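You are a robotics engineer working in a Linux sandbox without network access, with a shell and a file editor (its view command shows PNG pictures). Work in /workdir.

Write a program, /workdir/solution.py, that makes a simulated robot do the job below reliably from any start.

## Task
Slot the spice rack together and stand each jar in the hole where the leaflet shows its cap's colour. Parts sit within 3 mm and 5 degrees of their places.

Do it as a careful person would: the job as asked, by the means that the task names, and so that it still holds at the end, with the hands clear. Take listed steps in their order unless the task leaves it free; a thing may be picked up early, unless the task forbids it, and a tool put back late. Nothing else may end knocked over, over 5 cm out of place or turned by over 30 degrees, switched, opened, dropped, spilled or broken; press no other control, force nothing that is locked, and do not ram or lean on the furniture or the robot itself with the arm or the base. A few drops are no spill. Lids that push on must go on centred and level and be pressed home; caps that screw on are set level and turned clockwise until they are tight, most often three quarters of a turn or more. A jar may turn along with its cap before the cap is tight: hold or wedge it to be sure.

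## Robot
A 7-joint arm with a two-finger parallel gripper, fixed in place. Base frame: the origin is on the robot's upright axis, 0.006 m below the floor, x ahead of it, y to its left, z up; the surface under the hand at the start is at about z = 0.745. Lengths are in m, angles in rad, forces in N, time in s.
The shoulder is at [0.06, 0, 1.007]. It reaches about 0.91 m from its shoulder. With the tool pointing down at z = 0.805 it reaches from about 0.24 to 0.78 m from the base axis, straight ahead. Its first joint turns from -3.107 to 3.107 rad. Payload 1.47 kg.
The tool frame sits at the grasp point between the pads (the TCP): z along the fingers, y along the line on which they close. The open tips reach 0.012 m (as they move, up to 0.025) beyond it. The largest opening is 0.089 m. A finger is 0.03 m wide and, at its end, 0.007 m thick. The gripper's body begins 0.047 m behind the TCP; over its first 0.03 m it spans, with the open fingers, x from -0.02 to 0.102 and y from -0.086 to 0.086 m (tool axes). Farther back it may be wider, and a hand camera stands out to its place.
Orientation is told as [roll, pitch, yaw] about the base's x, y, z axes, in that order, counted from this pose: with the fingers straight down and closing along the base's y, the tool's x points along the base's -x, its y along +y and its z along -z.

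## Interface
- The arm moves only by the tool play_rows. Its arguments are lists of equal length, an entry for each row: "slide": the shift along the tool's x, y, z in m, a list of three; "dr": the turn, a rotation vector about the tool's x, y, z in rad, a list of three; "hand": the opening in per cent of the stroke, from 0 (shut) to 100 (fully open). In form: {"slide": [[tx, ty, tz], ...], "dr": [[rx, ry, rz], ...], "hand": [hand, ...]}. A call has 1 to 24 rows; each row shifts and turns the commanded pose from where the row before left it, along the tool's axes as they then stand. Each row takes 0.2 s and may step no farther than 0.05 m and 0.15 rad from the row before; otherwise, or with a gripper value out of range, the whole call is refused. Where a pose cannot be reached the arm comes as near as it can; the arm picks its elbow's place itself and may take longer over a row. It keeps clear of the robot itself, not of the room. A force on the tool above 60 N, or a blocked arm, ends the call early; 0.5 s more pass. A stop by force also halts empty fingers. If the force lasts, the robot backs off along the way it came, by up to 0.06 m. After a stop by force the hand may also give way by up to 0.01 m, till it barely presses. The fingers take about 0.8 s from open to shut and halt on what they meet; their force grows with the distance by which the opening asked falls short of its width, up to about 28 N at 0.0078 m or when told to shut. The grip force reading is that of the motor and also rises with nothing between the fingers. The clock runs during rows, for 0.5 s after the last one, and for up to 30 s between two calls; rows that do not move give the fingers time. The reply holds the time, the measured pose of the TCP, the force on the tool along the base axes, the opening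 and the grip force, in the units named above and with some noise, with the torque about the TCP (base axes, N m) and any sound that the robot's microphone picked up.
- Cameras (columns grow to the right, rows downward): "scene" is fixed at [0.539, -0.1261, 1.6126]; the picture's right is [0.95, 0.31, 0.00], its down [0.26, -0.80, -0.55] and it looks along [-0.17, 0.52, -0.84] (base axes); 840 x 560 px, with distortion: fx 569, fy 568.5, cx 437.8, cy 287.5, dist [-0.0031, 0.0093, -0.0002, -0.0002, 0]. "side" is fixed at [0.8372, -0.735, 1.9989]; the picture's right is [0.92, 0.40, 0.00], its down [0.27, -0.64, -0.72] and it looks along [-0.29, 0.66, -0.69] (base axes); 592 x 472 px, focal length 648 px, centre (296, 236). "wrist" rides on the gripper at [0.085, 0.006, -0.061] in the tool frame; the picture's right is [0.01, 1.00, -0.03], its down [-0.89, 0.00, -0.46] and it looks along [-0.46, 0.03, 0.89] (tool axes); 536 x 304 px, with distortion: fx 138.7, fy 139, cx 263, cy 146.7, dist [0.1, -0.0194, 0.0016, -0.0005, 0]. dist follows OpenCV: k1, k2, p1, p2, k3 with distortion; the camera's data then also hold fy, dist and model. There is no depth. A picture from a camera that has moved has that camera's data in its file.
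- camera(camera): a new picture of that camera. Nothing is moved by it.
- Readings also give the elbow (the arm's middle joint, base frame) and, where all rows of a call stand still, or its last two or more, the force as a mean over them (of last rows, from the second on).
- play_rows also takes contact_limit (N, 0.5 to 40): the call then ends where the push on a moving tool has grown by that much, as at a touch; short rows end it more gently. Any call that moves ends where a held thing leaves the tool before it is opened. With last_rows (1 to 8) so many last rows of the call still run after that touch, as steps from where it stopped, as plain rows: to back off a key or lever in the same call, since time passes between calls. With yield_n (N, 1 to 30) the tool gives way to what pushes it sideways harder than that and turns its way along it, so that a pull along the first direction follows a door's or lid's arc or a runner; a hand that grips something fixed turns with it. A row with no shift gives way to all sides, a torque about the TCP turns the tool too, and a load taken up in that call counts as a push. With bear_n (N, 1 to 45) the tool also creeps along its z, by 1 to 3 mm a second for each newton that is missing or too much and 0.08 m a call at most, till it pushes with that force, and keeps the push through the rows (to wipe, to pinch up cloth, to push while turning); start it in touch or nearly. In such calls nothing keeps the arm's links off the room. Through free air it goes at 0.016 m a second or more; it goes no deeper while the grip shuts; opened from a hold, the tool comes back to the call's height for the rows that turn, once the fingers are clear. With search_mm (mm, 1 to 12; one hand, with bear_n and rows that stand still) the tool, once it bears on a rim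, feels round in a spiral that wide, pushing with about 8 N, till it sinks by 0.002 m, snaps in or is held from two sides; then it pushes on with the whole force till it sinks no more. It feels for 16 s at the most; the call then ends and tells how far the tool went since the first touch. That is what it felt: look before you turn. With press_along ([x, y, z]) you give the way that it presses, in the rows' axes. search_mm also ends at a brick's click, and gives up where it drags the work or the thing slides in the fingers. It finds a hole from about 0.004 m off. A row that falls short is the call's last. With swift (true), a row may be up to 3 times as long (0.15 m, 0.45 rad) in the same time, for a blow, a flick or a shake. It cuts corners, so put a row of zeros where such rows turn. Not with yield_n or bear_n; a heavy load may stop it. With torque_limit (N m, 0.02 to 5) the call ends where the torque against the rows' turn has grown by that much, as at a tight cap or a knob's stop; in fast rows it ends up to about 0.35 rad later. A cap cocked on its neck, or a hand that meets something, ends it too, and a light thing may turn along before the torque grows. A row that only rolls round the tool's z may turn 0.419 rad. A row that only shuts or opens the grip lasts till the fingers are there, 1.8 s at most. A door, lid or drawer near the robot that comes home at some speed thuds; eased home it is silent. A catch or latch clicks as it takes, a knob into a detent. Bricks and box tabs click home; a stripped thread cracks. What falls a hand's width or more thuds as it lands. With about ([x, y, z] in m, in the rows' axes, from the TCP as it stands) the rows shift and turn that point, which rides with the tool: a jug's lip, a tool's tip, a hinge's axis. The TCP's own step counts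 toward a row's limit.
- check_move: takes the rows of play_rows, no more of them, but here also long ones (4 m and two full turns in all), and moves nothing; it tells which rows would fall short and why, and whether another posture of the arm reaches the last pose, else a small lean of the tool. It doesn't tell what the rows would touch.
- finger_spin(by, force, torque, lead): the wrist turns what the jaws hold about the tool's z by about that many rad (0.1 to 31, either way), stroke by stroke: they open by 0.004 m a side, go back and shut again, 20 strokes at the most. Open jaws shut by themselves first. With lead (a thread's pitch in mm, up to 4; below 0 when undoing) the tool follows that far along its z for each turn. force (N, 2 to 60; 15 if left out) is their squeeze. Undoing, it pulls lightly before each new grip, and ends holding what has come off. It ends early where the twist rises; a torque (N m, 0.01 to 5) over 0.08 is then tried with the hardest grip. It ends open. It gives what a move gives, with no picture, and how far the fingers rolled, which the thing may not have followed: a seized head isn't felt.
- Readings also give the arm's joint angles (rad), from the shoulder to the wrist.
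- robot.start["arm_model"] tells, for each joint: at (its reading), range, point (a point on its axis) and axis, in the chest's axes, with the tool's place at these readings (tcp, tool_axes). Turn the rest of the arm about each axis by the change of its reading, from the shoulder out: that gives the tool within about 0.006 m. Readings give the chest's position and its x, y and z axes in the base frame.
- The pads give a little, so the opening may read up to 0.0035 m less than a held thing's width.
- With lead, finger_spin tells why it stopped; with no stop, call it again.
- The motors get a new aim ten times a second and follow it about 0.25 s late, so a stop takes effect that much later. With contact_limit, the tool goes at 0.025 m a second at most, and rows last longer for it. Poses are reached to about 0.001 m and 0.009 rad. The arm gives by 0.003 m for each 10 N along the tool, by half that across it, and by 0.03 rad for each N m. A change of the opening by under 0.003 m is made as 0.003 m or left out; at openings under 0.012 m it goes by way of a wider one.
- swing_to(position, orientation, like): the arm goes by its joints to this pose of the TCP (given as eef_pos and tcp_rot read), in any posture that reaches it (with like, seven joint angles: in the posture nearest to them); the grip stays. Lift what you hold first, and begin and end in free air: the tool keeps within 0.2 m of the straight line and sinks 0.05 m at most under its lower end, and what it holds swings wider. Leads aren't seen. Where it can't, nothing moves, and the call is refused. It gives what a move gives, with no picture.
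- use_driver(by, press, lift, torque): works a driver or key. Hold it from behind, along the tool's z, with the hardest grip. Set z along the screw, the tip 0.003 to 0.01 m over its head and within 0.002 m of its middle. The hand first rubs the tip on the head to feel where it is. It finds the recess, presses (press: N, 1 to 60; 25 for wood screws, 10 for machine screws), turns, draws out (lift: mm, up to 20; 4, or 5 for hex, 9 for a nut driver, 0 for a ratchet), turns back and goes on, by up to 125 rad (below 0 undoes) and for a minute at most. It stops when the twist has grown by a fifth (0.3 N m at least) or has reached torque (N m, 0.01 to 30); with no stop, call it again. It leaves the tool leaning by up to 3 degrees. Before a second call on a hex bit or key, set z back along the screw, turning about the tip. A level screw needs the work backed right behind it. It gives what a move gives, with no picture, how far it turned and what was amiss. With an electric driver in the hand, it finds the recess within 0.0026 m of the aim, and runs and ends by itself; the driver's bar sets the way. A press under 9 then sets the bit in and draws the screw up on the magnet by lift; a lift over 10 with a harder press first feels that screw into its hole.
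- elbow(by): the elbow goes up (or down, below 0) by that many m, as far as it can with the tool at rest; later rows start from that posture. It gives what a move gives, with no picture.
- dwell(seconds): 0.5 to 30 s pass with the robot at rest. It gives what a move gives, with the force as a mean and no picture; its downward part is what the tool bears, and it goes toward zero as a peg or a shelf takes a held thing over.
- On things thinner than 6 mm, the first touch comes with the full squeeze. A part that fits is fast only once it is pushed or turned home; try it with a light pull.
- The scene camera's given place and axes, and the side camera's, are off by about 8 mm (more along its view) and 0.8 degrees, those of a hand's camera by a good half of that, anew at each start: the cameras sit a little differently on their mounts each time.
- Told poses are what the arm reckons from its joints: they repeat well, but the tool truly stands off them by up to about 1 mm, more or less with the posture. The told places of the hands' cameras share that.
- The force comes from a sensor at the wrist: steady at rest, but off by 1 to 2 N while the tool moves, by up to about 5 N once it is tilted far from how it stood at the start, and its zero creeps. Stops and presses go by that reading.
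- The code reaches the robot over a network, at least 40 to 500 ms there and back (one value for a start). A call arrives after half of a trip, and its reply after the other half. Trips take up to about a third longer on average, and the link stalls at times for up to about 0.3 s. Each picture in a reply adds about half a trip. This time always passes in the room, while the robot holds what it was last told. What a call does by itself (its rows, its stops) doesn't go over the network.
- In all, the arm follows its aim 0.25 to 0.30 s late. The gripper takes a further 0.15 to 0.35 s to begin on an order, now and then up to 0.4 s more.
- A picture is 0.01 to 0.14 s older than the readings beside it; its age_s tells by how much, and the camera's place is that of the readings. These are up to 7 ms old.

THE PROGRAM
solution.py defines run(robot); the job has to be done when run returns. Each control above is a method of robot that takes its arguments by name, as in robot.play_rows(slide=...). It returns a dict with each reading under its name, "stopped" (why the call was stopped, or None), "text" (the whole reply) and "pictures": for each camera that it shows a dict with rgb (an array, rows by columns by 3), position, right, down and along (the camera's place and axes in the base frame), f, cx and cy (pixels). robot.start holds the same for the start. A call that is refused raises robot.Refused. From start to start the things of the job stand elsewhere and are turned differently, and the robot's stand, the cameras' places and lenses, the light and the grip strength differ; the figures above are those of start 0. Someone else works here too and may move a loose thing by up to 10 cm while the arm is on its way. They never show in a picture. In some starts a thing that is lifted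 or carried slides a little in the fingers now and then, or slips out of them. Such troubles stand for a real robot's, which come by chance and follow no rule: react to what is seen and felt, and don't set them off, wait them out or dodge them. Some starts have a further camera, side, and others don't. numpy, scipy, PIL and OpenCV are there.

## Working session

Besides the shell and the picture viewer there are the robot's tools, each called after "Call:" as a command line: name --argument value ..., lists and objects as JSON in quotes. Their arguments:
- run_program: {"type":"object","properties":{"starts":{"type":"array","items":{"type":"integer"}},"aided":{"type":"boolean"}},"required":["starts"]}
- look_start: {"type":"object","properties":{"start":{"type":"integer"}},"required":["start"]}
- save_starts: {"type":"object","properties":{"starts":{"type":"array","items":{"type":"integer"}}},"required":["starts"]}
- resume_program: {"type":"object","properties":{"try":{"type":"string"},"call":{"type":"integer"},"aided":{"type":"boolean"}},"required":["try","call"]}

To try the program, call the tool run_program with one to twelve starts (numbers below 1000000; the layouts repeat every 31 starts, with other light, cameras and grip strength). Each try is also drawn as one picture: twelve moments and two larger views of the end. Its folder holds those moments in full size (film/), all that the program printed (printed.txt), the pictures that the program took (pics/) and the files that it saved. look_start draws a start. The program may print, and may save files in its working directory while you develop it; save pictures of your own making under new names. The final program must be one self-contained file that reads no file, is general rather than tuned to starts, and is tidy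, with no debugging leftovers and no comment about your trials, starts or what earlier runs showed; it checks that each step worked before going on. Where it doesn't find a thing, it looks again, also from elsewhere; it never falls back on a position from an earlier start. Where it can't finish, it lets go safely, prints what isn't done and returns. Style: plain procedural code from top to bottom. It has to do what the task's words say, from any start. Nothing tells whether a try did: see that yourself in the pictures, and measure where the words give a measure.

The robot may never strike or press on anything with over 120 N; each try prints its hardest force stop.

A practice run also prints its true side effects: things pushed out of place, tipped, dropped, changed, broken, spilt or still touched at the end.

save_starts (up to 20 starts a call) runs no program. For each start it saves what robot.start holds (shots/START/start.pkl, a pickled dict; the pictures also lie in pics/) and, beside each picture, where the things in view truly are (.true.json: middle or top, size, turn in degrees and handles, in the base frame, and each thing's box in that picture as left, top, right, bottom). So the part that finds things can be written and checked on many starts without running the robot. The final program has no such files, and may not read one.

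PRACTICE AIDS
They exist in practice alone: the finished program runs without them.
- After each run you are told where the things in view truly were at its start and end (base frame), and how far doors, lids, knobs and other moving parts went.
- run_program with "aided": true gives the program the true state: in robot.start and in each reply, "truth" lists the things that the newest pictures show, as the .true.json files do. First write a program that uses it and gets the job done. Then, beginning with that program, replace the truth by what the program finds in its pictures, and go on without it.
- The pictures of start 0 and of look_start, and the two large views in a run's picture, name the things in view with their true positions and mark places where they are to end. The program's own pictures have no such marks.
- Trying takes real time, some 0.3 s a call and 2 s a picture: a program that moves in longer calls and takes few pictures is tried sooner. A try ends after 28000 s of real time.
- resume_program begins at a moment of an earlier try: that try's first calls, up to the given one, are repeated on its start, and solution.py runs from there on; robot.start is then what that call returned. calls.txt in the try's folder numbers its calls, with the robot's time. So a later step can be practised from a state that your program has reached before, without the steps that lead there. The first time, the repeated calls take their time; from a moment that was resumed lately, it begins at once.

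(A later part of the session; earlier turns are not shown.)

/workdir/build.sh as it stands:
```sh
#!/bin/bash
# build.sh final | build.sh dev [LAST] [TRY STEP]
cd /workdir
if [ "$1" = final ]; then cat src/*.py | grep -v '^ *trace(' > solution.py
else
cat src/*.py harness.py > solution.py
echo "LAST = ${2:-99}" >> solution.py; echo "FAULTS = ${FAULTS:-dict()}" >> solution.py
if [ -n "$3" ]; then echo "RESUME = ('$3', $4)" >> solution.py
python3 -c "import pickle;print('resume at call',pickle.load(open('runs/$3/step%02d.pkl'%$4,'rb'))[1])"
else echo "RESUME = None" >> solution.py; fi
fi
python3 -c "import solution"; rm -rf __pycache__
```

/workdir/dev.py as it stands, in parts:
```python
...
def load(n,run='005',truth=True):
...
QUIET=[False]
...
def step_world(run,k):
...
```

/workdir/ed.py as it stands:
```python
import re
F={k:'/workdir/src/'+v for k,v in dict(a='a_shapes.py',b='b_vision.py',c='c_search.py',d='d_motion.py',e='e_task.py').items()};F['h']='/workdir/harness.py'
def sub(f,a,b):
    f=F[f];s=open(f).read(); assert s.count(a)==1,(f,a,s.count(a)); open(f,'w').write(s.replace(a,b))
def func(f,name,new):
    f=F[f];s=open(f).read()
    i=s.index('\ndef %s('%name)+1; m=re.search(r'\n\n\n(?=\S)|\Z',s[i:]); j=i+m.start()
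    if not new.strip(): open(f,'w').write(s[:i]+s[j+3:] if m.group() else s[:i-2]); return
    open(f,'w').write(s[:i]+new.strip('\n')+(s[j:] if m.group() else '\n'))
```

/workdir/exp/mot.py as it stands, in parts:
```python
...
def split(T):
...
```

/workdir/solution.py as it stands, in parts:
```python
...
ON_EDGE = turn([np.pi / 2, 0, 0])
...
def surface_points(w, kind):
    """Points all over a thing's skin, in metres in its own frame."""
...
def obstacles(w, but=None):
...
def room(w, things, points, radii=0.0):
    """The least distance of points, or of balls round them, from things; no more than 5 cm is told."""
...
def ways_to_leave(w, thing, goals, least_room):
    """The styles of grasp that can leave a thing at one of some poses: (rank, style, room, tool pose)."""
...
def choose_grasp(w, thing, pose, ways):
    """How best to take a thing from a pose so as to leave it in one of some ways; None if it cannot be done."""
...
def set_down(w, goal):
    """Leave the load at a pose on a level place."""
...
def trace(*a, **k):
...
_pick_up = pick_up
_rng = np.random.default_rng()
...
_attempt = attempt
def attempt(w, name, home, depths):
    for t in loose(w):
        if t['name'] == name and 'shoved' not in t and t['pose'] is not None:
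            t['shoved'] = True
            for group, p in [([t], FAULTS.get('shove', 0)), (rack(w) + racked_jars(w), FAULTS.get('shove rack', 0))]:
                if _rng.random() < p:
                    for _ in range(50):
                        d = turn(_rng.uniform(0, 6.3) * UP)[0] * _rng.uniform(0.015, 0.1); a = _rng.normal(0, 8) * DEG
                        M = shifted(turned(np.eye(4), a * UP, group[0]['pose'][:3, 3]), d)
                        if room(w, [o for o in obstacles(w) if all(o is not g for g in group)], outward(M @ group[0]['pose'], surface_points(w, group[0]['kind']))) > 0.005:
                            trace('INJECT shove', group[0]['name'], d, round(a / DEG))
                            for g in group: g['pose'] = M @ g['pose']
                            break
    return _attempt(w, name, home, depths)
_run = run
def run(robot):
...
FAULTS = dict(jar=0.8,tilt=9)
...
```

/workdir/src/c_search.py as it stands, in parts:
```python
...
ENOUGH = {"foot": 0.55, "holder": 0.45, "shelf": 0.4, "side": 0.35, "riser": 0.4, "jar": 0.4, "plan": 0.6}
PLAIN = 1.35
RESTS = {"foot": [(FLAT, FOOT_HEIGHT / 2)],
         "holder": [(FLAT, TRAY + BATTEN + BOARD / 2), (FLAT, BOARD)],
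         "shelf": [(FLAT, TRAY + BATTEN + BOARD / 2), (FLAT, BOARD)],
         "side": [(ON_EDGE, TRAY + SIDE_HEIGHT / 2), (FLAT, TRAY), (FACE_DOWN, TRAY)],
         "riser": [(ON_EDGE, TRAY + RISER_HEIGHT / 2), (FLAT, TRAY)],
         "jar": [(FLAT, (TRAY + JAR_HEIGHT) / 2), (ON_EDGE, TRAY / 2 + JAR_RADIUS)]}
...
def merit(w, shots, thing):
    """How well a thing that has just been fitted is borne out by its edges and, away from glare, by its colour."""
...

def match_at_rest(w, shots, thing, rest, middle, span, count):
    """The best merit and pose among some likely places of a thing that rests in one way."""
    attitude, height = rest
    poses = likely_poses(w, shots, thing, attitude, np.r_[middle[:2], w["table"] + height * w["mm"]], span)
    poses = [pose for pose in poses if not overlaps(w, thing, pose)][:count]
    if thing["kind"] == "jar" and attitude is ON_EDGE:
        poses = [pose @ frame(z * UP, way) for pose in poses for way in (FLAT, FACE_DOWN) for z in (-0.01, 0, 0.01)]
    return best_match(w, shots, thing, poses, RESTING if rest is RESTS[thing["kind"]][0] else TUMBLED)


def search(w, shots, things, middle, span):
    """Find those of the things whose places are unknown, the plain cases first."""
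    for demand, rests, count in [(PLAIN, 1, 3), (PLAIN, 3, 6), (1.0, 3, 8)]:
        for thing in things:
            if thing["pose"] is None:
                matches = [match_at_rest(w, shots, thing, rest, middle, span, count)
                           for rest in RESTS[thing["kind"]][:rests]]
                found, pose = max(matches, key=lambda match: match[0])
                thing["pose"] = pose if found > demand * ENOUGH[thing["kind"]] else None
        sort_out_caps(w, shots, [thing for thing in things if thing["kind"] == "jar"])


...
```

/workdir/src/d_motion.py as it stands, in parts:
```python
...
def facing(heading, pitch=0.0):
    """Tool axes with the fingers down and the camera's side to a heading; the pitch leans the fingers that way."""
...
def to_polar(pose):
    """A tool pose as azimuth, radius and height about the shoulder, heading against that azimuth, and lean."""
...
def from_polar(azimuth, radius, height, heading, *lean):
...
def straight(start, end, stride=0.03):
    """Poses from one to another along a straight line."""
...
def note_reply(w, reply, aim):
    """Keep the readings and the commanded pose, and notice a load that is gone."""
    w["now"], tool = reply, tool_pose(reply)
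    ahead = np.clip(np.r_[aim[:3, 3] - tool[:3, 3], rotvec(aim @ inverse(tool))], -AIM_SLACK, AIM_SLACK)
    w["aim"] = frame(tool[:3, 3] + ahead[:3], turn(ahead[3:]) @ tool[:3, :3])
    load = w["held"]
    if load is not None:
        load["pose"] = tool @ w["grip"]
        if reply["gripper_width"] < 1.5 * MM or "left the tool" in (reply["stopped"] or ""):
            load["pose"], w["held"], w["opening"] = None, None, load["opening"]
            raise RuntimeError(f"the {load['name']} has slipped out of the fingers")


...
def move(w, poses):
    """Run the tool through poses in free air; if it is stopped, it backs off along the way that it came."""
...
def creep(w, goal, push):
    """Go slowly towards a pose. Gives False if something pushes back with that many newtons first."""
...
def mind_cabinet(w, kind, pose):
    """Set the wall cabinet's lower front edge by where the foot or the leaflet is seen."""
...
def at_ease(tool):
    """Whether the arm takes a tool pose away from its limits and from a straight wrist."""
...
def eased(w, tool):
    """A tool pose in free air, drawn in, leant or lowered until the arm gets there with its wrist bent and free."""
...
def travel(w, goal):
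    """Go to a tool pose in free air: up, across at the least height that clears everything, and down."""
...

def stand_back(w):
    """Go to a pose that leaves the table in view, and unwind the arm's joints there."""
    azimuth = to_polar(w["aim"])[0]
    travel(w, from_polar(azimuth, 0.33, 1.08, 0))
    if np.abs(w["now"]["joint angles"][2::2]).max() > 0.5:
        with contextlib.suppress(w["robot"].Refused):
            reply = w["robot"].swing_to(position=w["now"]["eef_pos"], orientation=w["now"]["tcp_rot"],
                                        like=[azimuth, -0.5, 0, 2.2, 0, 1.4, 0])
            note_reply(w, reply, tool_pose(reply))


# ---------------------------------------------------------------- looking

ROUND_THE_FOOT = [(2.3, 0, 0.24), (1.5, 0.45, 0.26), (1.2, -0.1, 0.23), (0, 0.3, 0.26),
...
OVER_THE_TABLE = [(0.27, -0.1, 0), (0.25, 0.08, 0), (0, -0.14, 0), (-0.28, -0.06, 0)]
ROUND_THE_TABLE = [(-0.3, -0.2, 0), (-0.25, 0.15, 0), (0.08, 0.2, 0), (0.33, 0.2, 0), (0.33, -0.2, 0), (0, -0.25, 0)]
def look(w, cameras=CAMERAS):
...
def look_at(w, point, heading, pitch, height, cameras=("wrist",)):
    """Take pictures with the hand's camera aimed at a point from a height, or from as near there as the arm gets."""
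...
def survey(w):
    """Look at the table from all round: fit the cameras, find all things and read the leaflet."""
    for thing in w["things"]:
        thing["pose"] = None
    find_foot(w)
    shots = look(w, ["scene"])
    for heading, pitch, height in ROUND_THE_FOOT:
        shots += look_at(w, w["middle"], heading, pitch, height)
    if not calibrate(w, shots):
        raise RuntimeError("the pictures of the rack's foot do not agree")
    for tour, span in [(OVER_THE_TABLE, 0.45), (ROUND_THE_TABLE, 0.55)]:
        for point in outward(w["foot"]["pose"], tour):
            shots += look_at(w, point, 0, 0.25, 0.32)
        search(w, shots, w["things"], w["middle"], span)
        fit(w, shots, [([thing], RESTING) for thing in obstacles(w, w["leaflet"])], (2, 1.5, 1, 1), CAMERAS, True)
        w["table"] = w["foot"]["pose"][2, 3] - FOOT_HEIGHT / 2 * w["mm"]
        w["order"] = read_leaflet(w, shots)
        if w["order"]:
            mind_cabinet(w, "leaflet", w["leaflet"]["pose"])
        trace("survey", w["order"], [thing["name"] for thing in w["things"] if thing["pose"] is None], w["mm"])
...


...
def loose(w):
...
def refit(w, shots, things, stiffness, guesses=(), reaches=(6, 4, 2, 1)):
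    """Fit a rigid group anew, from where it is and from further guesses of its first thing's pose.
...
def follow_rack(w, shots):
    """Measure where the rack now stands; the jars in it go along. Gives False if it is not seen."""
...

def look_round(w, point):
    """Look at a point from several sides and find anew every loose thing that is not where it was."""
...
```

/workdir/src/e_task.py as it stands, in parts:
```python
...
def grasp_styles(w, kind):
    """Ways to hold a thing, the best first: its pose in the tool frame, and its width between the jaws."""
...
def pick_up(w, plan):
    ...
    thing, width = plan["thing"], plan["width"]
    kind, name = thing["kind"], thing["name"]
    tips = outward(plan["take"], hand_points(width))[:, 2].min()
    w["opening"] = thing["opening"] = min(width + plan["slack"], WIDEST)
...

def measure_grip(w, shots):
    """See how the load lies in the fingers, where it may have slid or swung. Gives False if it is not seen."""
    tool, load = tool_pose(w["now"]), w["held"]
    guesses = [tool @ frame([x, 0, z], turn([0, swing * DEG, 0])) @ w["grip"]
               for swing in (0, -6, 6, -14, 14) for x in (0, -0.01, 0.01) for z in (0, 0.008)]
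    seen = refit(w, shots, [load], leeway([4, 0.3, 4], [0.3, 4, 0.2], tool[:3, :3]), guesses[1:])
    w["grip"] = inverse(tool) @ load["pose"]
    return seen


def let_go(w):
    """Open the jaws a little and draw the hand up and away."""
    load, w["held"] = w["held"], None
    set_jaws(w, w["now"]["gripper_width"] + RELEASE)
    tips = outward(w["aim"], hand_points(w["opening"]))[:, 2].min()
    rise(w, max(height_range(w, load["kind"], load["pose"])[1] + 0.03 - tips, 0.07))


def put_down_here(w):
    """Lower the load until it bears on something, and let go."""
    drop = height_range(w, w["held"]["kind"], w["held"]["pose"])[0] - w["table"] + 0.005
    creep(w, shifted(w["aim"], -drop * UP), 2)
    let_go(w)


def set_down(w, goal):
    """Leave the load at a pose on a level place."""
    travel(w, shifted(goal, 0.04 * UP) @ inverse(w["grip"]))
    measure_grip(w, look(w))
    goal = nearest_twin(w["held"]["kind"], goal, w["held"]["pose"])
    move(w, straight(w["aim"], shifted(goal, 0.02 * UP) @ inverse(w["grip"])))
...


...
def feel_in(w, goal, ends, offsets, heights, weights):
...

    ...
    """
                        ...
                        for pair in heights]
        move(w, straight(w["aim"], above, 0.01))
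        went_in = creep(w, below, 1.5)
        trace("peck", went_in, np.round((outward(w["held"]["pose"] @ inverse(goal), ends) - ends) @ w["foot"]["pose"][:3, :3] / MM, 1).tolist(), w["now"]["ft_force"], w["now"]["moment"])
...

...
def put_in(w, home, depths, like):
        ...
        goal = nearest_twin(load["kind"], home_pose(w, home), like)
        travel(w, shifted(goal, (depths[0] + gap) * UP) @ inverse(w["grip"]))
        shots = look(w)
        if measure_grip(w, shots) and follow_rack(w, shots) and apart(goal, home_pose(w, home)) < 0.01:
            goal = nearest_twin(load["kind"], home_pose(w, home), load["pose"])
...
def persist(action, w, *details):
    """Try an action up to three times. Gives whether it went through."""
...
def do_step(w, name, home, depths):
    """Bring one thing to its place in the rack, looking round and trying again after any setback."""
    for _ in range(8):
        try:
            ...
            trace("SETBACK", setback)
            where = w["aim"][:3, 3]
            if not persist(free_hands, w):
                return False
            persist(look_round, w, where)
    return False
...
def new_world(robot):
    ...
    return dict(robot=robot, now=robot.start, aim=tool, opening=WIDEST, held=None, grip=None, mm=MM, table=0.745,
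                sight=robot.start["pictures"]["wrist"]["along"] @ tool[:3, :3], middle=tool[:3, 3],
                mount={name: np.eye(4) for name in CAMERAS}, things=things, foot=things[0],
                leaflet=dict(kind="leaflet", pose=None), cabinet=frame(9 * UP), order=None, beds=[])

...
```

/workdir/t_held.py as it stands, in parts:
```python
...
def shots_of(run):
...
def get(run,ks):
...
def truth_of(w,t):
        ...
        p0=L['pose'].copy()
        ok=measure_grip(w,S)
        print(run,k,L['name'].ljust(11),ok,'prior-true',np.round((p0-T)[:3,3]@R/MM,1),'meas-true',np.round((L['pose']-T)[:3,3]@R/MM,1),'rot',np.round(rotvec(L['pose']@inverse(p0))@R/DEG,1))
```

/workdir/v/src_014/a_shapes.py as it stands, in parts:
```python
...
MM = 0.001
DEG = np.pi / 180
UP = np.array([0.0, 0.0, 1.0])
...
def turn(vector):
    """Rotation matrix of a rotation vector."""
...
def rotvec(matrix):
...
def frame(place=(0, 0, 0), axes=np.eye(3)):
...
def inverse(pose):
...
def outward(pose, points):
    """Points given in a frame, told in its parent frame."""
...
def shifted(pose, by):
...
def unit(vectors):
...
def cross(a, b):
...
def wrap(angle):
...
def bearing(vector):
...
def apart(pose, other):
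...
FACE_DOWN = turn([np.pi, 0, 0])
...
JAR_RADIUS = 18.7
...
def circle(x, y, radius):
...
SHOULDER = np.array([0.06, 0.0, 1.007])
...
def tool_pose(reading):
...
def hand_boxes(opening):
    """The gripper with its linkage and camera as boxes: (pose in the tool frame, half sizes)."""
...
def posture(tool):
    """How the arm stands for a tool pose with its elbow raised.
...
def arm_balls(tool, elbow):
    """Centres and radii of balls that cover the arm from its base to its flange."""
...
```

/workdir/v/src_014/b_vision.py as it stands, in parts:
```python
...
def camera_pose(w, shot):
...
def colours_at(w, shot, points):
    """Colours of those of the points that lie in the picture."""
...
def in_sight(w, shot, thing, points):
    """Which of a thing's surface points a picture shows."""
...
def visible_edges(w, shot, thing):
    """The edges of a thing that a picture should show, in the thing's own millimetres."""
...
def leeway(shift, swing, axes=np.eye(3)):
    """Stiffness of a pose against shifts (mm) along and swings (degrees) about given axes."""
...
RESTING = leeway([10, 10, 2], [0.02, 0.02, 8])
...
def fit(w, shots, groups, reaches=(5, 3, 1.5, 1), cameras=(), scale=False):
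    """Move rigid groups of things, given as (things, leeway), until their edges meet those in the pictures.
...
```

View /workdir/v/q.png

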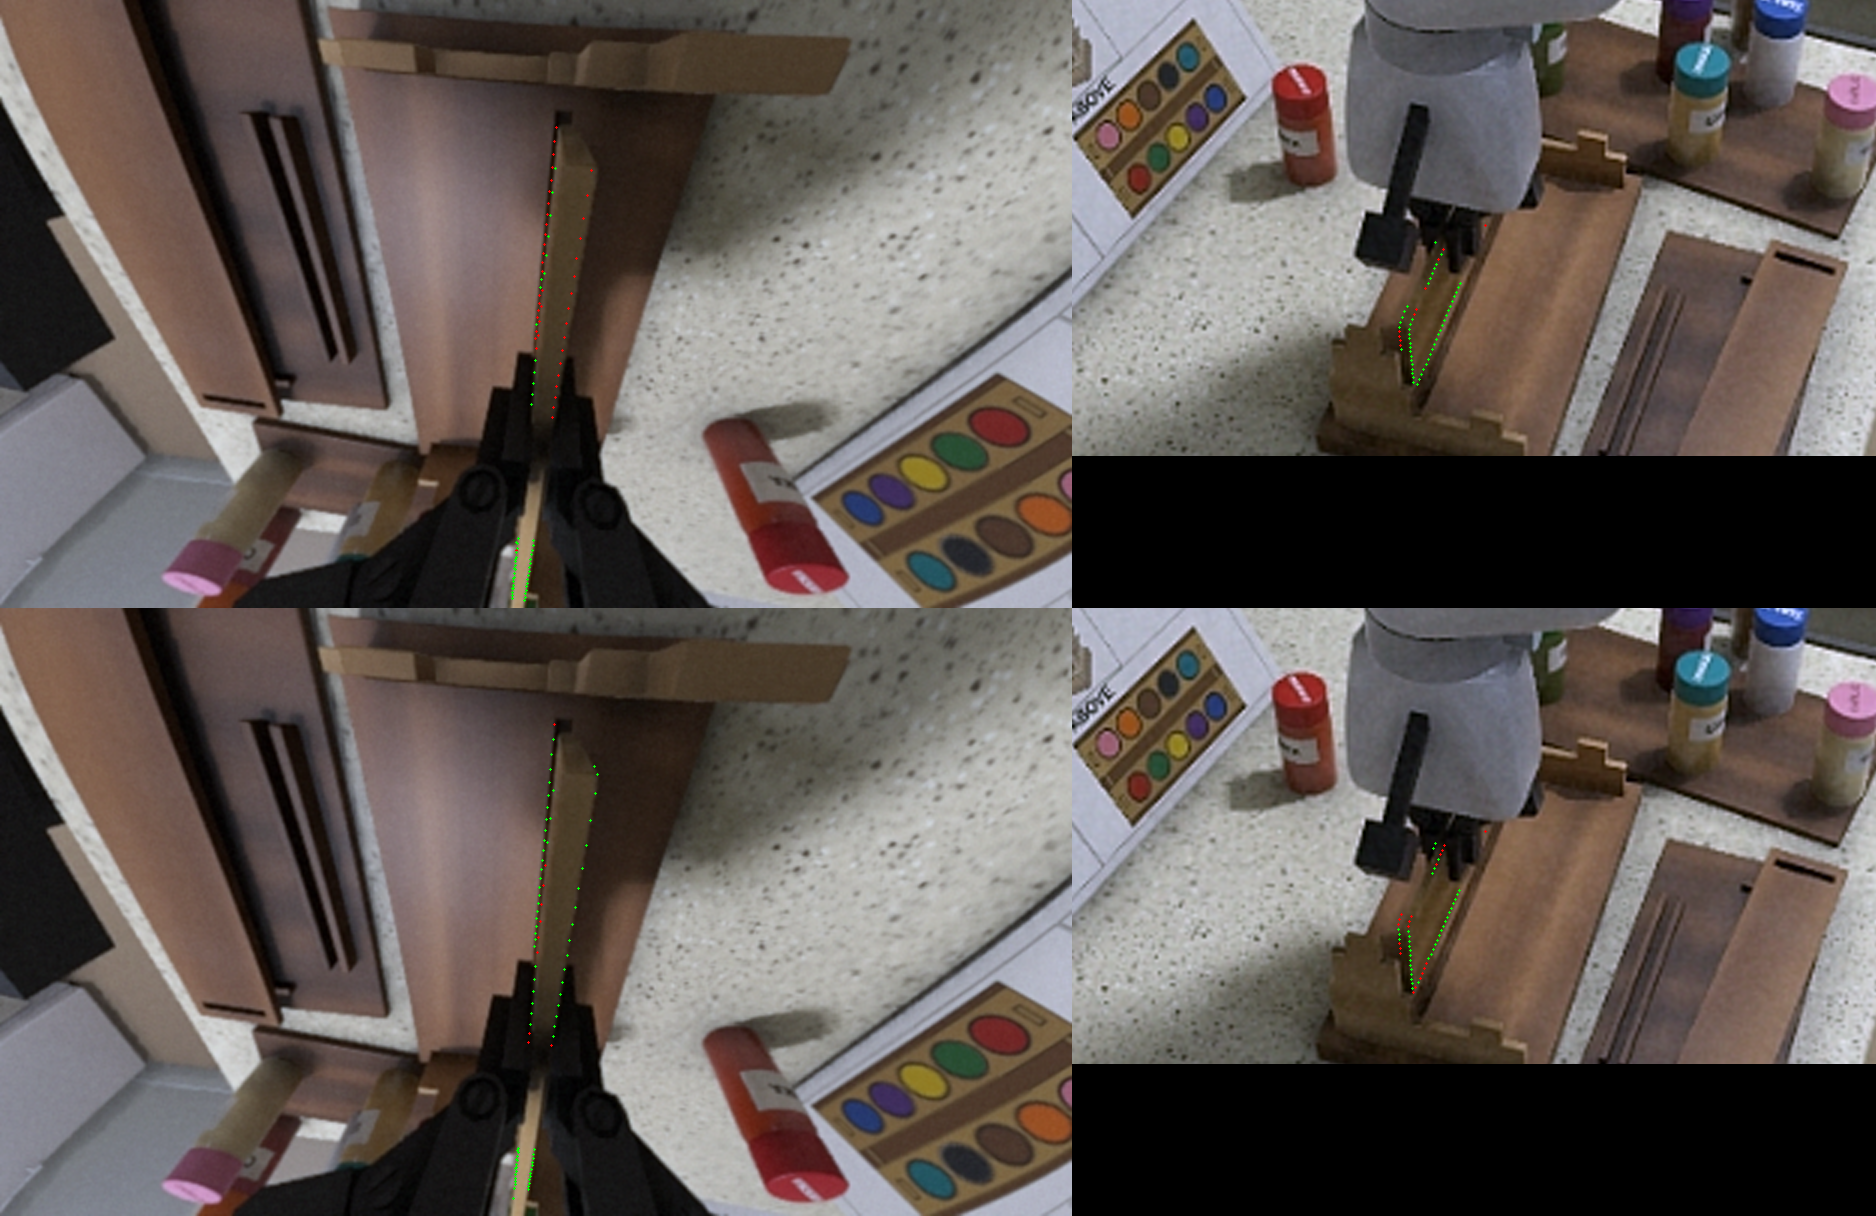

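```bash
cd /workdir; cat > t_q.py <<'E'
from t_held import *
import dev,copy
from multiprocessing import Pool
QUIET[0]=True
def one(d):
    run=d[5:];out=[];seen=set()
    for k in shots_of(run)[:330]:
        w,n,p=pickle.load(open(f'runs/{run}/shot{k:03d}.pkl','rb'))
        if n!='wrist' or w['held'] is None or not w['truth']: continue
        key=[i for i,t in enumerate(w['things']) if t is w['held']][0]
        if key in seen: continue
        seen.add(key)
        w,S=get(run,[k,k+1]);L=w['held'];T=truth_of(w,L)
        if T is None: continue
        R=tool_pose(w['now'])[:3,:3];p0=L['pose'].copy();row=[]
        for st,re in [(leeway([.3,.3,.3],[.3,.1,.2],R),(2,1.5,1)),(leeway([4,.3,4],[.3,4,.2],R),(6,4,2,1))]:
            L['pose']=p0;fit(w,S,[([L],st)],re)
            row+=[merit(w,S,L)/ENOUGH[L['kind']],*((L['pose']-p0)[:3,3]@R/MM),*(rotvec(L['pose']@inverse(p0))@R/DEG)]
        face=abs(unit(camera_pose(w,S[1])[:3,3]-p0[:3,3])@R[:,1])
        out.append((run,k,L['kind'],np.r_[row,(p0-T)[:3,3]@R/MM,face,L['shown']]))
    return out
if __name__=='__main__':
    O=sum(Pool(2).map(one,sorted(glob.glob('runs/01[2347]*'))),[])
    pickle.dump(O,open('v/held.pkl','wb'))
    np.set_printoptions(precision=2)
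    for kind in ('side','riser','shelf','holder','jar'):
        A=np.array([o[3] for o in O if o[2]==kind])
        print(kind,len(A),'tight merit',np.percentile(A[:,0],[0,5,50]),'gain',np.percentile(A[:,7]-A[:,0],[50,95,100]))
        print('   tight rms',np.sqrt((A[:,1:7]**2).mean(0)),'loose mean',A[:,8:14].mean(0),'rms',np.sqrt((A[:,8:14]**2).mean(0)),'max',np.abs(A[:,8:14]).max(0))
        print('   prior-true mean',A[:,14:17].mean(0),'sd',A[:,14:17].std(0),'max',np.abs(A[:,14:17]).max(0),'loose-true sd',(A[:,14:17]+A[:,8:11]).std(0))
E
OMP_NUM_THREADS=1 python3 t_q.py
```

```text
side 36 tight merit [0.99 1.9  2.39] gain [-0.01  0.02  0.02]
   tight rms [0.14 0.24 0.09 0.21 0.01 0.09] loose mean [-0.51  0.17 -0.24  0.08  0.07  0.05] rms [0.81 0.23 0.96 0.21 0.77 0.08] max [1.85 0.47 3.56 0.59 3.42 0.17]
   prior-true mean [ 0.49 -0.1   0.07] sd [0.77 0.48 1.8 ] max [2.25 1.36 8.83] loose-true sd [0.73 0.51 1.22]
riser 18 tight merit [1.37 1.57 2.07] gain [0.01 0.15 0.23]
   tight rms [0.09 0.31 0.1  0.19 0.02 0.17] loose mean [-0.44  0.25 -0.39 -0.03  0.38  0.1 ] rms [1.34 0.31 1.15 0.24 0.91 0.17] max [4.51 0.54 3.45 0.56 3.41 0.32]
   prior-true mean [ 0.34 -0.12  0.65] sd [0.79 0.34 0.95] max [2.78 0.76 2.58] loose-true sd [0.84 0.28 1.3 ]
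shelf 17 tight merit [0.   0.48 1.8 ] gain [0.   0.3  1.38]
   tight rms [0.22 0.17 0.22 0.11 0.06 0.13] loose mean [-0.31  0.14  0.19  0.04  0.18  0.1 ] rms [0.5  0.17 1.39 0.11 1.08 0.12] max [1.1  0.39 5.5  0.23 4.43 0.27]
   prior-true mean [19.6  -1.18 -6.93] sd [77.7   5.27 28.15] max [330.38  22.22 119.41] loose-true sd [77.82  5.31 28.05]
holder 32 tight merit [1.05 1.26 1.72] gain [0.   0.46 0.6 ]
   tight rms [0.2  0.21 0.25 0.11 0.1  0.22] loose mean [-0.12  0.11  0.03 -0.02  0.15  0.08] rms [0.3  0.16 1.01 0.12 0.72 0.12] max [0.65 0.47 3.98 0.26 3.21 0.28]
   prior-true mean [ 0.01  0.11 -0.  ] sd [0.5  0.47 1.08] max [1.27 1.08 3.21] loose-true sd [0.51 0.44 0.65]
jar 136 tight merit [0.76 1.24 1.61] gain [0.01 0.23 0.32]
   tight rms [0.13 0.15 0.19 0.08 0.01 0.01] loose mean [ 0.3   0.09 -0.42  0.03  0.22  0.  ] rms [0.88 0.16 0.88 0.09 1.16 0.02] max [4.44 0.52 5.45 0.27 5.73 0.08]
   prior-true mean [-0.33 -0.01  0.81] sd [0.61 0.41 0.8 ] max [1.94 1.27 2.87] loose-true sd [0.77 0.4  0.89]
```

```bash
cd /workdir; python3 - <<'E'
import pickle,numpy as np
O=pickle.load(open('v/held.pkl','rb'))
for r,k,kind,a in O:
    if np.abs(a[14:17]).max()>2 or np.abs(a[8:11]).max()>2 or abs(a[12])>(3 if kind=='jar' else 0.9):
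        print(r,k,kind,'m %.2f->%.2f'%(a[0],a[7]),'loose x%.1f z%.1f sw%.1f'%(a[8],a[10],a[12]),'true x%.1f z%.1f'%(-a[14],-a[16]),'face %.2f n%d'%(a[17],a[18]))
E
```

```text
012_start3 41 side m 0.99->0.96 loose x0.5 z2.3 sw-3.4 true x-2.2 z8.8 face 0.77 n152
012_start3 281 jar m 1.71->1.73 loose x1.0 z-1.7 sw0.1 true x0.1 z-2.9 face 0.63 n57
013_start0 150 shelf m 0.00->0.00 loose x0.2 z0.5 sw0.0 true x-330.4 z119.4 face 0.43 n325
013_start10 104 riser m 2.09->2.22 loose x-4.5 z0.3 sw0.6 true x-2.8 z0.4 face 0.22 n177
013_start15 173 holder m 1.05->1.59 loose x-0.1 z1.9 sw1.7 true x-0.1 z1.7 face 0.51 n745
013_start5 110 riser m 1.37->1.60 loose x-0.8 z-2.5 sw1.5 true x-0.7 z-2.2 face 0.38 n174
013_start5 326 jar m 1.01->0.66 loose x4.4 z-5.5 sw-5.7 true x0.3 z-0.8 face 0.53 n52
013_start7 115 shelf m 0.60->1.98 loose x-0.1 z5.5 sw4.4 true x-0.3 z4.6 face 0.40 n378
013_start7 175 holder m 1.36->1.75 loose x-0.2 z2.8 sw1.7 true x0.8 z2.6 face 0.41 n719
013_start7 572 jar m 0.76->0.76 loose x-1.2 z-2.0 sw2.0 true x0.0 z-2.3 face 0.13 n70
013_start8 41 side m 2.49->2.50 loose x-0.3 z-1.3 sw0.2 true x0.4 z-2.1 face 0.62 n178
013_start8 91 riser m 2.08->2.10 loose x-1.3 z-0.3 sw0.2 true x-1.2 z-2.6 face 0.32 n167
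013_start8 196 jar m 1.42->1.64 loose x0.3 z-0.9 sw0.4 true x0.4 z-2.8 face 0.48 n80
013_start8 214 jar m 1.48->1.69 loose x1.5 z-0.9 sw1.0 true x-0.2 z-2.6 face 0.24 n73
013_start8 232 jar m 1.65->1.62 loose x0.4 z-0.6 sw1.0 true x-0.5 z-2.4 face 0.26 n75
013_start8 250 jar m 1.53->1.50 loose x0.6 z-0.8 sw1.9 true x-0.7 z-2.3 face 0.28 n70
013_start8 269 jar m 1.52->1.50 loose x0.5 z-0.7 sw1.1 true x0.3 z-2.3 face 0.38 n68
013_start8 288 jar m 1.69->1.87 loose x0.3 z-0.9 sw-0.4 true x0.0 z-2.5 face 0.60 n78
013_start8 307 jar m 1.49->1.66 loose x1.5 z-0.8 sw1.1 true x1.0 z-2.6 face 0.06 n34
013_start9 65 side m 2.51->2.36 loose x-1.7 z-0.4 sw1.0 true x-0.3 z-0.4 face 0.58 n157
013_start9 230 jar m 1.53->1.56 loose x-2.4 z1.3 sw-0.0 true x-0.9 z-0.3 face 0.38 n56
014_start7 67 side m 2.38->2.34 loose x0.2 z3.6 sw2.5 true x-0.1 z3.9 face 0.39 n155
014_start7 140 holder m 1.14->1.74 loose x-0.3 z4.0 sw3.2 true x0.4 z3.2 face 0.32 n659
014_start7 225 jar m 1.36->1.46 loose x1.6 z-1.5 sw0.9 true x0.8 z-2.1 face 0.41 n74
017_start32 889 jar m 1.65->1.94 loose x0.3 z-3.2 sw4.5 true x0.5 z-2.1 face 0.34 n70
017_start35 91 riser m 1.60->1.74 loose x2.0 z-3.5 sw3.4 true x-0.2 z-0.3 face 0.23 n136
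```

```bash
cd /workdir; grep -E "STEP|SETBACK|plan|SOUND|FORCE|sits|down|refit riser" runs/017_start35/trace.txt | cut -c1-120 | awk '/STEP 3 /,0' | sed -n 8,75p
```

```text
[142] FORCE [-0.6, -1.4, 8.0]
[186] refit riser 1.59 [133] [-0.6  0.1  0. ] [-0.1 -0.1  1. ]
[186] refit riser 1.72 [128] [-1.4  0.4  0. ] [-0.  -0.2  0.2]
[230] SETBACK the riser does not go in
[233] refit riser 1.44 [135] [-5.1 -4.3  0.4] [ 0.  -0.5 -1.7]
[249] refit riser 2.12 [717] [ 0.3 -0.8  0. ] [0. 0. 0.]
[249] plan riser direct rank 1 gap 11.8 there 11.5 slack 0.02 take [ 0.06  0.44  0.81 -0.99  0.   -0.  ] leave [ 0.06  0
[253] refit riser 1.97 [233] [-1.3 -0.   0. ] [ 0.  -0.1  0. ]
[261] refit riser 1.66 [206] [-2.8 -1.4  0.8] [-1.6 -0.3 -2.4]
[302] refit riser 1.52 [215] [-0.5  2.5  0.5] [-0.6 -0.  -1.5]
[341] refit riser 1.52 [201] [0.5 3.7 0.3] [-0.2 -0.  -3.4]
[391] SETBACK the riser does not go in
[394] refit riser 1.73 [201] [ 1.7 -3.9 -0.1] [0.1 0.  1.1]
[409] refit riser 2.11 [671] [-3.4 -5.8 -0.9] [0.  0.1 0. ]
[409] plan riser direct rank 2 gap 11.7 there 11.5 slack 0.02 take [ 0.12  0.43  0.81 -1.05 -0.   -0.  ] leave [ 0.12  0
[413] refit riser 2.12 [207] [-1.4 -0.   0. ] [ 0.  -0.1 -0. ]
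[421] refit riser 1.51 [191] [-0.1  0.5  1. ] [-2.1 -0.2 -6.1]
[464] refit riser 1.72 [183] [-0.5 -0.3  0.3] [-0.5  0.  -2.2]
[527] refit riser 1.56 [141] [-0.6 -0.6  0.3] [ 0.  -0.  -2.1]
[527] refit riser 1.71 [178] [-0.9 -2.5  0.3] [ 0.1  0.  -0.5]
[527] refit riser 1.74 [179] [-2.  -2.7  0.3] [ 0.1  0.1 -0.3]
[527] refit riser 1.72 [171] [11.4 -2.5  0.2] [ 0.1  0.1 -0.3]
[527] refit riser 1.72 [177] [-0.9 -2.1  0.3] [ 0.1  0.  -1.2]
[527] refit riser 1.71 [177] [-0.9 -3.   0.3] [0.1 0.1 0.3]
[527] refit riser 1.73 [176] [-1.6 -1.   0.3] [ 0.   0.1 -1. ]
[527] refit riser 1.7 [168] [11.7 -2.4  0.2] [0.1 0.  0.1]
[527] refit riser 1.73 [178] [-0.8 -2.3  0.3] [0.1 0.1 0.6]
[527] refit riser 1.74 [180] [-1.8 -2.1  0.3] [0.1 0.1 0.2]
[527] refit riser 1.66 [170] [11.9 -1.6  0.2] [0.1 0.  0.4]
[579] SETBACK the riser does not go in
[582] refit riser 1.93 [180] [ 2.2 -4.4 -0.4] [0.2 0.2 1.9]
[597] refit riser 2.12 [708] [-1.9 -1.7 -0.9] [-0.  0.  0.]
[597] plan riser direct rank 3 gap 11.8 there 11.6 slack 0.02 take [ 0.03  0.46  0.81 -0.94 -0.   -0.34] leave [ 0.04  0
[601] refit riser 2.04 [238] [ 0.2  0.  -0.1] [-0.   0.1  0. ]
[609] refit riser 1.82 [186] [-3.2 -3.3  0.8] [-1.   0.1 -2.6]
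[614] down [-0.1  0.1  3.4] [0.2, 0.6, -0.1] [-0.08, -0.03, -0.01]
[621] refit riser 2.06 [394] [ 2.1  2.  -1. ] [0.5 0.1 3.5]
[621] sits riser [ 3.9 -0.9  5.3] [ 0.5 -3.  -0.1]
[626] refit riser 2.14 [639] [ 0.3  0.2 -0.3] [0.1 0.  0.1]
[626] sits riser [ 4.2 -0.6  5.5] [ 0.5 -3.1 -0.2]
[626] SETBACK the riser does not sit well
[637] refit riser 2.19 [649] [-0.2 -0.3  0.1] [-0.  0.  0.]
[637] sits riser [ 3.8 -0.6  5.2] [ 0.5 -3.1 -0.1]
[637] plan riser direct rank 4 gap 11.5 there 11.6 slack 0.02 take [ 0.08  0.48  0.8  -1.49  0.01 -0.41] leave [ 0.09  0
[641] refit riser 1.94 [201] [-2.5  0.1 -0.1] [ 0.  0. -0.]
[649] refit riser 2.0 [199] [-0.3 -3.2  0.8] [-1.3 -0.  -3.6]
[656] down [ 0.3 -1.5  2. ] [-0.2, 1.0, 0.0] [-0.12, -0.11, 0.01]
[663] refit riser 2.06 [394] [ 2.6  3.2 -1.2] [0.7 0.2 3.3]
[663] sits riser [ 6.  -0.9  5.1] [ 0.4 -3.  -0.1]
[668] refit riser 2.14 [639] [ 0.4  0.2 -0.3] [ 0.1 -0.   0. ]
[668] sits riser [ 6.5 -0.6  5.3] [ 0.5 -3.  -0.2]
[668] SETBACK the riser does not sit well
[679] refit riser 2.19 [652] [-0.2 -0.  -0.1] [0. 0. 0.]
[679] sits riser [ 5.9 -0.5  5.3] [ 0.5 -3.  -0.1]
[679] plan riser direct rank 0 gap 11.5 there 6.6 slack 0.02 take [ 0.02  0.49  0.8  -1.42  0.01 -0.06] leave [ 0.13  0.
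[683] refit riser 1.9 [215] [ 0.3 -0.   0.1] [-0. -0.  0.]
[692] refit riser 1.84 [143] [ 2.6  5.6 -0.2] [0.5 0.1 2.2]
[759] refit riser 1.83 [145] [ 1.2  0.2 -0.1] [-0.3  0.1  0.8]
[804] refit riser 1.96 [144] [-2.  -0.3  0. ] [-0.7  0.   0.9]
[866] SETBACK the riser does not go in
[869] refit riser 1.73 [150] [-3.5 -2.3  0.4] [ 0.3 -0.4 -2.3]
[886] refit riser 2.1 [715] [ 0.3 -2.4 -0.5] [-0.   0.2  0. ]
[886] plan riser direct rank 5 gap 11.8 there 6.7 slack 0.02 take [ 0.12  0.44  0.8  -1.    0.   -0.36] leave [ 0.12  0.
[890] refit riser 2.07 [222] [1.  0.  0.2] [ 0.  -0.1  0. ]
[898] refit riser 1.9 [174] [-1.9 -7.1  0.9] [-1.1 -0.  -1. ]
[898] refit riser 2.0 [174] [-2.6 -5.9  0.8] [-1.  -0.2 -5.9]
[898] refit riser 2.01 [175] [-0.7 -6.9  0.7] [-0.9 -0.2 -5.4]
[903] down [ 1.3 -0.5  4.5] [-0.4, 0.9, 1.6] [0.07, 0.07, 0.03]
```

```bash
cd /workdir; cat > t_q.py <<'E'
from t_held import *
QUIET[0]=True
def broadside(w,roll):
    azimuth, radius = to_polar(w["foot"]["pose"])[:2]
    place = from_polar(azimuth, min(radius, 0.45), w["table"] + 0.23, 0)[:3, 3]
    away = unit((place - w["eye"]) * [1, 1, 0])
    heading = azimuth + wrap(2 * (bearing(away) - azimuth) + np.pi) / 2
    return frame(place, turn(roll * DEG * cross(UP, away)) @ facing(heading))
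for d in sorted(glob.glob('runs/01[237]*')):
    run=d[5:];w=step_world(run,3);mind_cabinet(w,'leaflet',w['leaflet']['pose'])
    _,S=get(run,[0]);s=S[0];w['eye']=s['told'][:3,3];t=w['things'][3];w['held']=t;w['grip']=grasp_styles(w,'riser')[0][0]
    o=''
    for roll in (0,15,30):
        b=broadside(w,roll);tool=eased(w,b)
        s['hand']=[(tool@p,h) for p,h in hand_boxes(0.006)];s['arm']=arm_balls(tool,posture(tool)[0]);t['pose']=tool@w['grip']
        e=visible_edges(w,s,t)
        o+=' | n %d ends %d face %.2f ease %d %.0f'%(len(e[0]),(abs(e[1][:,1])>.9).sum(),abs(unit(w['eye']-t['pose'][:3,3])@t['pose'][:3,2]),at_ease(tool),apart(b,tool)/MM)
    print(run,'cam %4.0f head %.1f'%(wrap(bearing(w['eye']-w['middle'])-bearing(w['middle']-SHOULDER))/DEG,to_polar(tool)[3]),o)
E
OMP_NUM_THREADS=1 python3 t_q.py
```

```text
012_start3 cam -127 head -0.4  | n 175 ends 30 face 0.77 ease 1 0 | n 179 ends 30 face 0.91 ease 1 0 | n 132 ends 30 face 0.98 ease 1 0
012_start6 cam  128 head 0.5  | n 175 ends 30 face 0.82 ease 1 0 | n 130 ends 30 face 0.94 ease 1 0 | n 130 ends 30 face 1.00 ease 1 0
013_start0 cam -127 head -0.5  | n 167 ends 30 face 0.63 ease 1 0 | n 175 ends 30 face 0.81 ease 1 0 | n 130 ends 30 face 0.93 ease 1 0
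013_start1 cam -149 head -0.9  | n 171 ends 30 face 0.75 ease 1 0 | n 175 ends 30 face 0.89 ease 1 0 | n 130 ends 30 face 0.98 ease 1 0
013_start10 cam -116 head -0.3  | n 179 ends 30 face 0.82 ease 1 0 | n 179 ends 30 face 0.94 ease 1 0 | n 132 ends 30 face 1.00 ease 1 0
013_start11 cam  108 head 0.3  | n 171 ends 30 face 0.68 ease 1 0 | n 179 ends 30 face 0.84 ease 1 0 | n 132 ends 30 face 0.95 ease 1 0
013_start14 cam -144 head -0.9  | n 167 ends 30 face 0.71 ease 1 0 | n 175 ends 30 face 0.86 ease 1 0 | n 130 ends 30 face 0.96 ease 1 0
013_start15 cam  105 head 0.3  | n 179 ends 30 face 0.88 ease 1 0 | n 132 ends 30 face 0.97 ease 1 0 | n 132 ends 30 face 1.00 ease 1 0
013_start4 cam -122 head -0.6  | n 167 ends 30 face 0.71 ease 1 0 | n 175 ends 30 face 0.87 ease 1 0 | n 130 ends 30 face 0.97 ease 1 0
013_start5 cam   97 head 0.0  | n 167 ends 30 face 0.64 ease 1 0 | n 175 ends 30 face 0.81 ease 1 0 | n 130 ends 30 face 0.93 ease 1 0
013_start7 cam -135 head -0.7  | n 167 ends 30 face 0.64 ease 1 0 | n 175 ends 30 face 0.81 ease 1 0 | n 175 ends 30 face 0.94 ease 1 0
013_start8 cam -137 head -0.7  | n 171 ends 30 face 0.61 ease 1 0 | n 179 ends 30 face 0.79 ease 1 0 | n 179 ends 30 face 0.92 ease 1 0
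013_start9 cam  101 head -0.1  | n 168 ends 30 face 0.65 ease 1 0 | n 175 ends 30 face 0.82 ease 1 0 | n 130 ends 30 face 0.94 ease 1 0
017_start32 cam -147 head -0.9  | n 167 ends 30 face 0.62 ease 1 0 | n 175 ends 30 face 0.80 ease 1 0 | n 175 ends 30 face 0.92 ease 1 0
017_start35 cam  110 head 0.4  | n 171 ends 30 face 0.75 ease 1 0 | n 175 ends 30 face 0.90 ease 1 0 | n 130 ends 30 face 0.98 ease 1 0
```

```bash
cd /workdir; cat > /tmp/e.py <<'E'
import sys; sys.path.insert(0,'/workdir')
from ed import *
func('e','measure_grip','''
def measure_grip(w, shots):
    """See how the load lies in the fingers, where it may have slid or swung."""
    tool, load = tool_pose(w["now"]), w["held"]
    guesses = [tool @ frame([x, 0, z], turn([0, swing * DEG, 0])) @ w["grip"]
               for swing in (0, -6, 6, -14, 14) for x in (0, -0.01, 0.01) for z in (0, 0.008)]
    give = 1 if load["kind"] == "jar" else 4
    refit(w, shots, [load], leeway([give, 0.3, 4], [0.3, give, 0.2], tool[:3, :3]), guesses[1:])
    w["grip"] = inverse(tool) @ load["pose"]


def carry_to(w, pose):
    """Bring the load to a pose in free air and see how it lies in the fingers. Gives the pictures taken there.

    The hand's camera sees only the edge of a board that is held by its faces, so that is shown to the fixed camera.
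    """
    edge_on = abs(w["grip"][1, 2]) > 0.9
    if edge_on:
        azimuth, radius, _, _, *lean = to_polar(pose @ inverse(w["grip"]))
        place = azimuth, min(radius, 0.45), w["table"] + 0.23
        across = bearing(w["eye"] - from_polar(*place, 0)[:3, 3]) + np.pi / 2
        travel(w, from_polar(*place, wrap(2 * (across - azimuth)) / 2, *lean))
        measure_grip(w, look(w))
    travel(w, pose @ inverse(w["grip"]))
    shots = look(w)
    if not edge_on:
        measure_grip(w, shots)
    return shots
''')
sub('e','''    travel(w, shifted(goal, 0.04 * UP) @ inverse(w["grip"]))
    measure_grip(w, look(w))
''','''    carry_to(w, shifted(goal, 0.04 * UP))
''')
sub('e','''        travel(w, shifted(goal, (depths[0] + gap) * UP) @ inverse(w["grip"]))
        shots = look(w)
        if measure_grip(w, shots) and follow_rack(w, shots) and''','''        shots = carry_to(w, shifted(goal, (depths[0] + gap) * UP))
        if follow_rack(w, shots) and''')
sub('e','''        move(w, straight(w["aim"], above, 0.01))
''','''        creep(w, above, 4)
''')
sub('e','''middle=tool[:3, 3],
''','''middle=tool[:3, 3],
                eye=np.array(robot.start["pictures"]["scene"]["position"]), spot=tool[:3, 3],
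''')
sub('e','''    kind, name = thing["kind"], thing["name"]
''','''    kind, name, w["spot"] = thing["kind"], thing["name"], thing["pose"][:3, 3]
''')
sub('d','''        load["pose"] = tool @ w["grip"]
''','''        load["pose"], w["spot"] = tool @ w["grip"], tool[:3, 3]
''')
sub('e','''            where = w["aim"][:3, 3]
''','')
sub('e','persist(look_round, w, where)','persist(look_round, w)')
sub('e','for _ in range(8):','for _ in range(7):')
func('d','look_round','''
def look_round(w):
    """Look at the last place of work from several sides, and farther round until every loose thing is found."""
    stand_back(w)
    shots = look(w, ["scene"])
    spot = np.r_[w["spot"][:2], w["table"]]
    tours = [[(spot, heading, pitch, 0.3) for heading, pitch in [(-1.5, 0), (0, 0.1), (0, 0.5), (1.5, 0)]],
             [(point, 0, 0.25, 0.34) for point in outward(w["foot"]["pose"], OVER_THE_TABLE)],
             [(point, 0, 0.25, 0.3) for point in outward(w["foot"]["pose"], ROUND_THE_TABLE)]]
    for tour, demand in zip(tours, (PLAIN, PLAIN, 1.0)):
        for view in tour:
            shots += look_at(w, *view)
        follow_rack(w, shots)
        for thing in loose(w):
            if thing["pose"] is not None:
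                refit(w, shots, [thing], RESTING)
                if thing["shown"] > 60 and merit(w, shots, thing) < PLAIN * ENOUGH[thing["kind"]]:
                    thing["pose"] = None
        search(w, shots, [thing for thing in loose(w) if thing["pose"] is None], 0.5, demand)
        if all(thing["pose"] is not None for thing in loose(w)):
            return
''')
sub('c','''def search(w, shots, things, middle, span):
    """Find those of the things whose places are unknown, the plain cases first."""
    for demand, rests, count in [(PLAIN, 1, 3), (PLAIN, 3, 6), (1.0, 3, 8)]:''','''def search(w, shots, things, span, least_demand):
    """Find those of the things whose places are unknown, the plain cases first."""
    for demand, rests, count in [(PLAIN, 1, 3), (PLAIN, 3, 6), (least_demand, 3, 10)]:''')
sub('c','''                matches = [match_at_rest(w, shots, thing, rest, middle, span, count)
                           for rest in RESTS[thing["kind"]][:rests]]''','''                matches = [match_at_rest(w, shots, thing, rest, span, count) for rest in RESTS[thing["kind"]][:rests]]''')
sub('c','def match_at_rest(w, shots, thing, rest, middle, span, count):','def match_at_rest(w, shots, thing, rest, span, count):')
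sub('c','np.r_[middle[:2], w["table"] + height * w["mm"]], span)','np.r_[w["middle"][:2], w["table"] + height * w["mm"]], span)')
sub('d','for tour, span in [(OVER_THE_TABLE, 0.45), (ROUND_THE_TABLE, 0.55)]:','for tour, span, demand in [(OVER_THE_TABLE, 0.45, PLAIN), (ROUND_THE_TABLE, 0.55, 1.0)]:')
sub('d','search(w, shots, w["things"], w["middle"], span)','search(w, shots, w["things"], span, demand)')
func('d','stand_back','''
def stand_back(w):
    """Go to a pose that leaves the table in view, and unwind the arm's joints there."""
    azimuth = to_polar(w["aim"])[0]
    try:
        travel(w, from_polar(azimuth, 0.33, 1.08, 0))
    finally:
        if w["aim"][2, 3] > w["table"] + 0.25 and np.abs(w["now"]["joint angles"][2::2]).max() > 0.5:
            with contextlib.suppress(w["robot"].Refused):
                reply = w["robot"].swing_to(position=w["now"]["eef_pos"], orientation=w["now"]["tcp_rot"],
                                            like=[azimuth, -0.5, 0, 2.2, 0, 1.4, 0])
                note_reply(w, reply, tool_pose(reply))
''')
E
python3 /tmp/e.py; cat t_survey.py; cat > t_q.py <<'E'
from t_held import *
QUIET[0]=True
def cap_contrast(w, shots, jar):
    rings = [outward(jar["pose"], np.c_[circle(0, 0, JAR_RADIUS), np.full(32, z)] * w["mm"]) for z in (33, 19, -34)]
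    gains = [[0.0]]
    for shot in shots:
        seen = np.all([in_sight(w, shot, jar, ring) for ring in rings], 0)
        cap, neck, base = [np.log(colours_at(w, shot, ring[seen])) for ring in rings]
        gains.append(np.linalg.norm(neck - cap, axis=1) - np.linalg.norm(neck - base, axis=1))
    return np.median(np.concatenate(gains))
R={}
for d in sorted(glob.glob('runs/01[237]*')):
    run=d[5:];w=step_world(run,1);n=pickle.load(open(f'{d}/step01.pkl','rb'))[1]
    _,S=get(run,[k for k in shots_of(run) if 3<k<=n])
    for t in w['things'][7:]:
        if t['pose'] is None: continue
        a=cap_contrast(w,S,t);p=t['pose'];t['pose']=p@frame(axes=FACE_DOWN);b=cap_contrast(w,S,t);t['pose']=p
        R.setdefault(t['tone'],[]).append((a,b))
        if p[2,2]<.5: print(run,'lying',t['tone'],round(a,2),round(b,2))
for k,v in R.items():
    v=np.array(v);print(k,'right',np.percentile(v[:,0],[0,10,50]),'wrong',np.percentile(v[:,1],[50,90,100]),'min diff %.2f'%(v[:,0]-v[:,1]).min())
E
OMP_NUM_THREADS=1 python3 t_q.py
```

```text
"""t_survey.py PREFIX : replay the survey's first search on saved shots"""
from t_held import *
import dev,re
from multiprocessing import Pool
def one(d):
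    run=d[5:];log=[]
    dev.trace=lambda *a,**k:log.append(a)
    c=int(re.search(r'\[(\d+)\] survey',open(d+'/trace.txt').read())[1])
    w,S=get(run,[k for k in shots_of(run) if 2<k<=c])
    order=['foot','side','riser','holder','shelf','jar'];w['things'].sort(key=lambda t:order.index(t['kind']))
    search(w,S,w['things'],w['middle'],0.45)
    fit(w,S,[([t],RESTING) for t in obstacles(w,w['leaflet'])],(2,1.5,1,1),CAMERAS,True)
    bad=[];lo={}
    for t in w['things']:
        if t['pose'] is None: bad.append(t['name']+' NONE');continue
        T=truth_of(w,t)
        if T is not None and apart(T,t['pose'])>0.003: bad.append('%s %.0f'%(t['name'],apart(T,t['pose'])/MM))
        lo[t['kind']]=min(lo.get(t['kind'],1),round(float(merit(w,S,t)),2))
    return run,bad,lo
if __name__=='__main__':
    cv2.setNumThreads(1)
    for r in Pool(2).imap(one,sorted(glob.glob('runs/%s*'%sys.argv[1]))): print(*r,flush=True)
012_start6 lying green 0.18 -0.32
013_start10 lying purple 0.24 -0.39
red right [-0.268 -0.208 -0.017] wrong [-0.318 -0.165 -0.12 ] min diff -0.12
orange right [-0.529 -0.468 -0.027] wrong [-0.301 -0.153  0.056] min diff -0.40
yellow right [-0.613 -0.49  -0.361] wrong [-0.185 -0.059 -0.046] min diff -0.43
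green right [-1.131 -0.716 -0.09 ] wrong [-0.197 -0.05  -0.017] min diff -1.00
teal right [-0.335 -0.155  0.04 ] wrong [-0.482 -0.338 -0.298] min diff 0.02
blue right [0.22  0.311 0.478] wrong [-0.644 -0.509 -0.452] min diff 0.67
purple right [-0.868 -0.639 -0.262] wrong [-0.347 -0.234 -0.099] min diff -0.29
pink right [-0.607 -0.571 -0.399] wrong [-0.06   0.012  0.051] min diff -0.62
brown right [-0.319 -0.045  0.089] wrong [-0.287 -0.081 -0.021] min diff -0.17
black right [-0.551 -0.41   0.023] wrong [-0.433  0.061  0.248] min diff -0.80
```

```bash
cd /workdir; sed -i "s/search(w,S,w\['things'\],w\['middle'\],0.45)/search(w,S,w['things'],0.45,PLAIN)/" t_survey.py; cat > /tmp/e.py <<'E'
import sys; sys.path.insert(0,'/workdir')
from ed import *
sub('h','''    return _attempt(w, name, home, depths)
''','''    for t in loose(w):
        if t['name'] == name and 'laid' not in t and t['pose'] is not None and name.split()[0] in FAULTS.get('lay', ''):
            P = [frame(np.r_[t['pose'][:2, 3] + _rng.normal(0, 0.015, 2), w['table'] + 0.027], turn(_rng.uniform(0, 6.3) * UP) @ ON_EDGE) for _ in range(12)]
            P = [p for p in P if room(w, obstacles(w, t), outward(p, surface_points(w, 'jar'))) > 0.005][:3]
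            plan = choose_grasp(w, t, t['pose'], ways_to_leave(w, t, P, 0.001))
            if plan:
                _pick_up(w, plan); set_down(w, plan['leave'] @ plan['grip']); t['pose'] = None
            t['laid'] = True
            trace('INJECT lay', name, bool(plan))
            if plan: raise RuntimeError('laid')
    return _attempt(w, name, home, depths)
''')
E
python3 /tmp/e.py; FAULTS="dict(lay='black brown red orange yellow',shove=0.3,**{'shove rack':0.1})" ./build.sh dev; tail -2 solution.py
```

```text
FAULTS = dict(lay='black brown red orange yellow',shove=0.3,**{'shove rack':0.1})
RESUME = None
```

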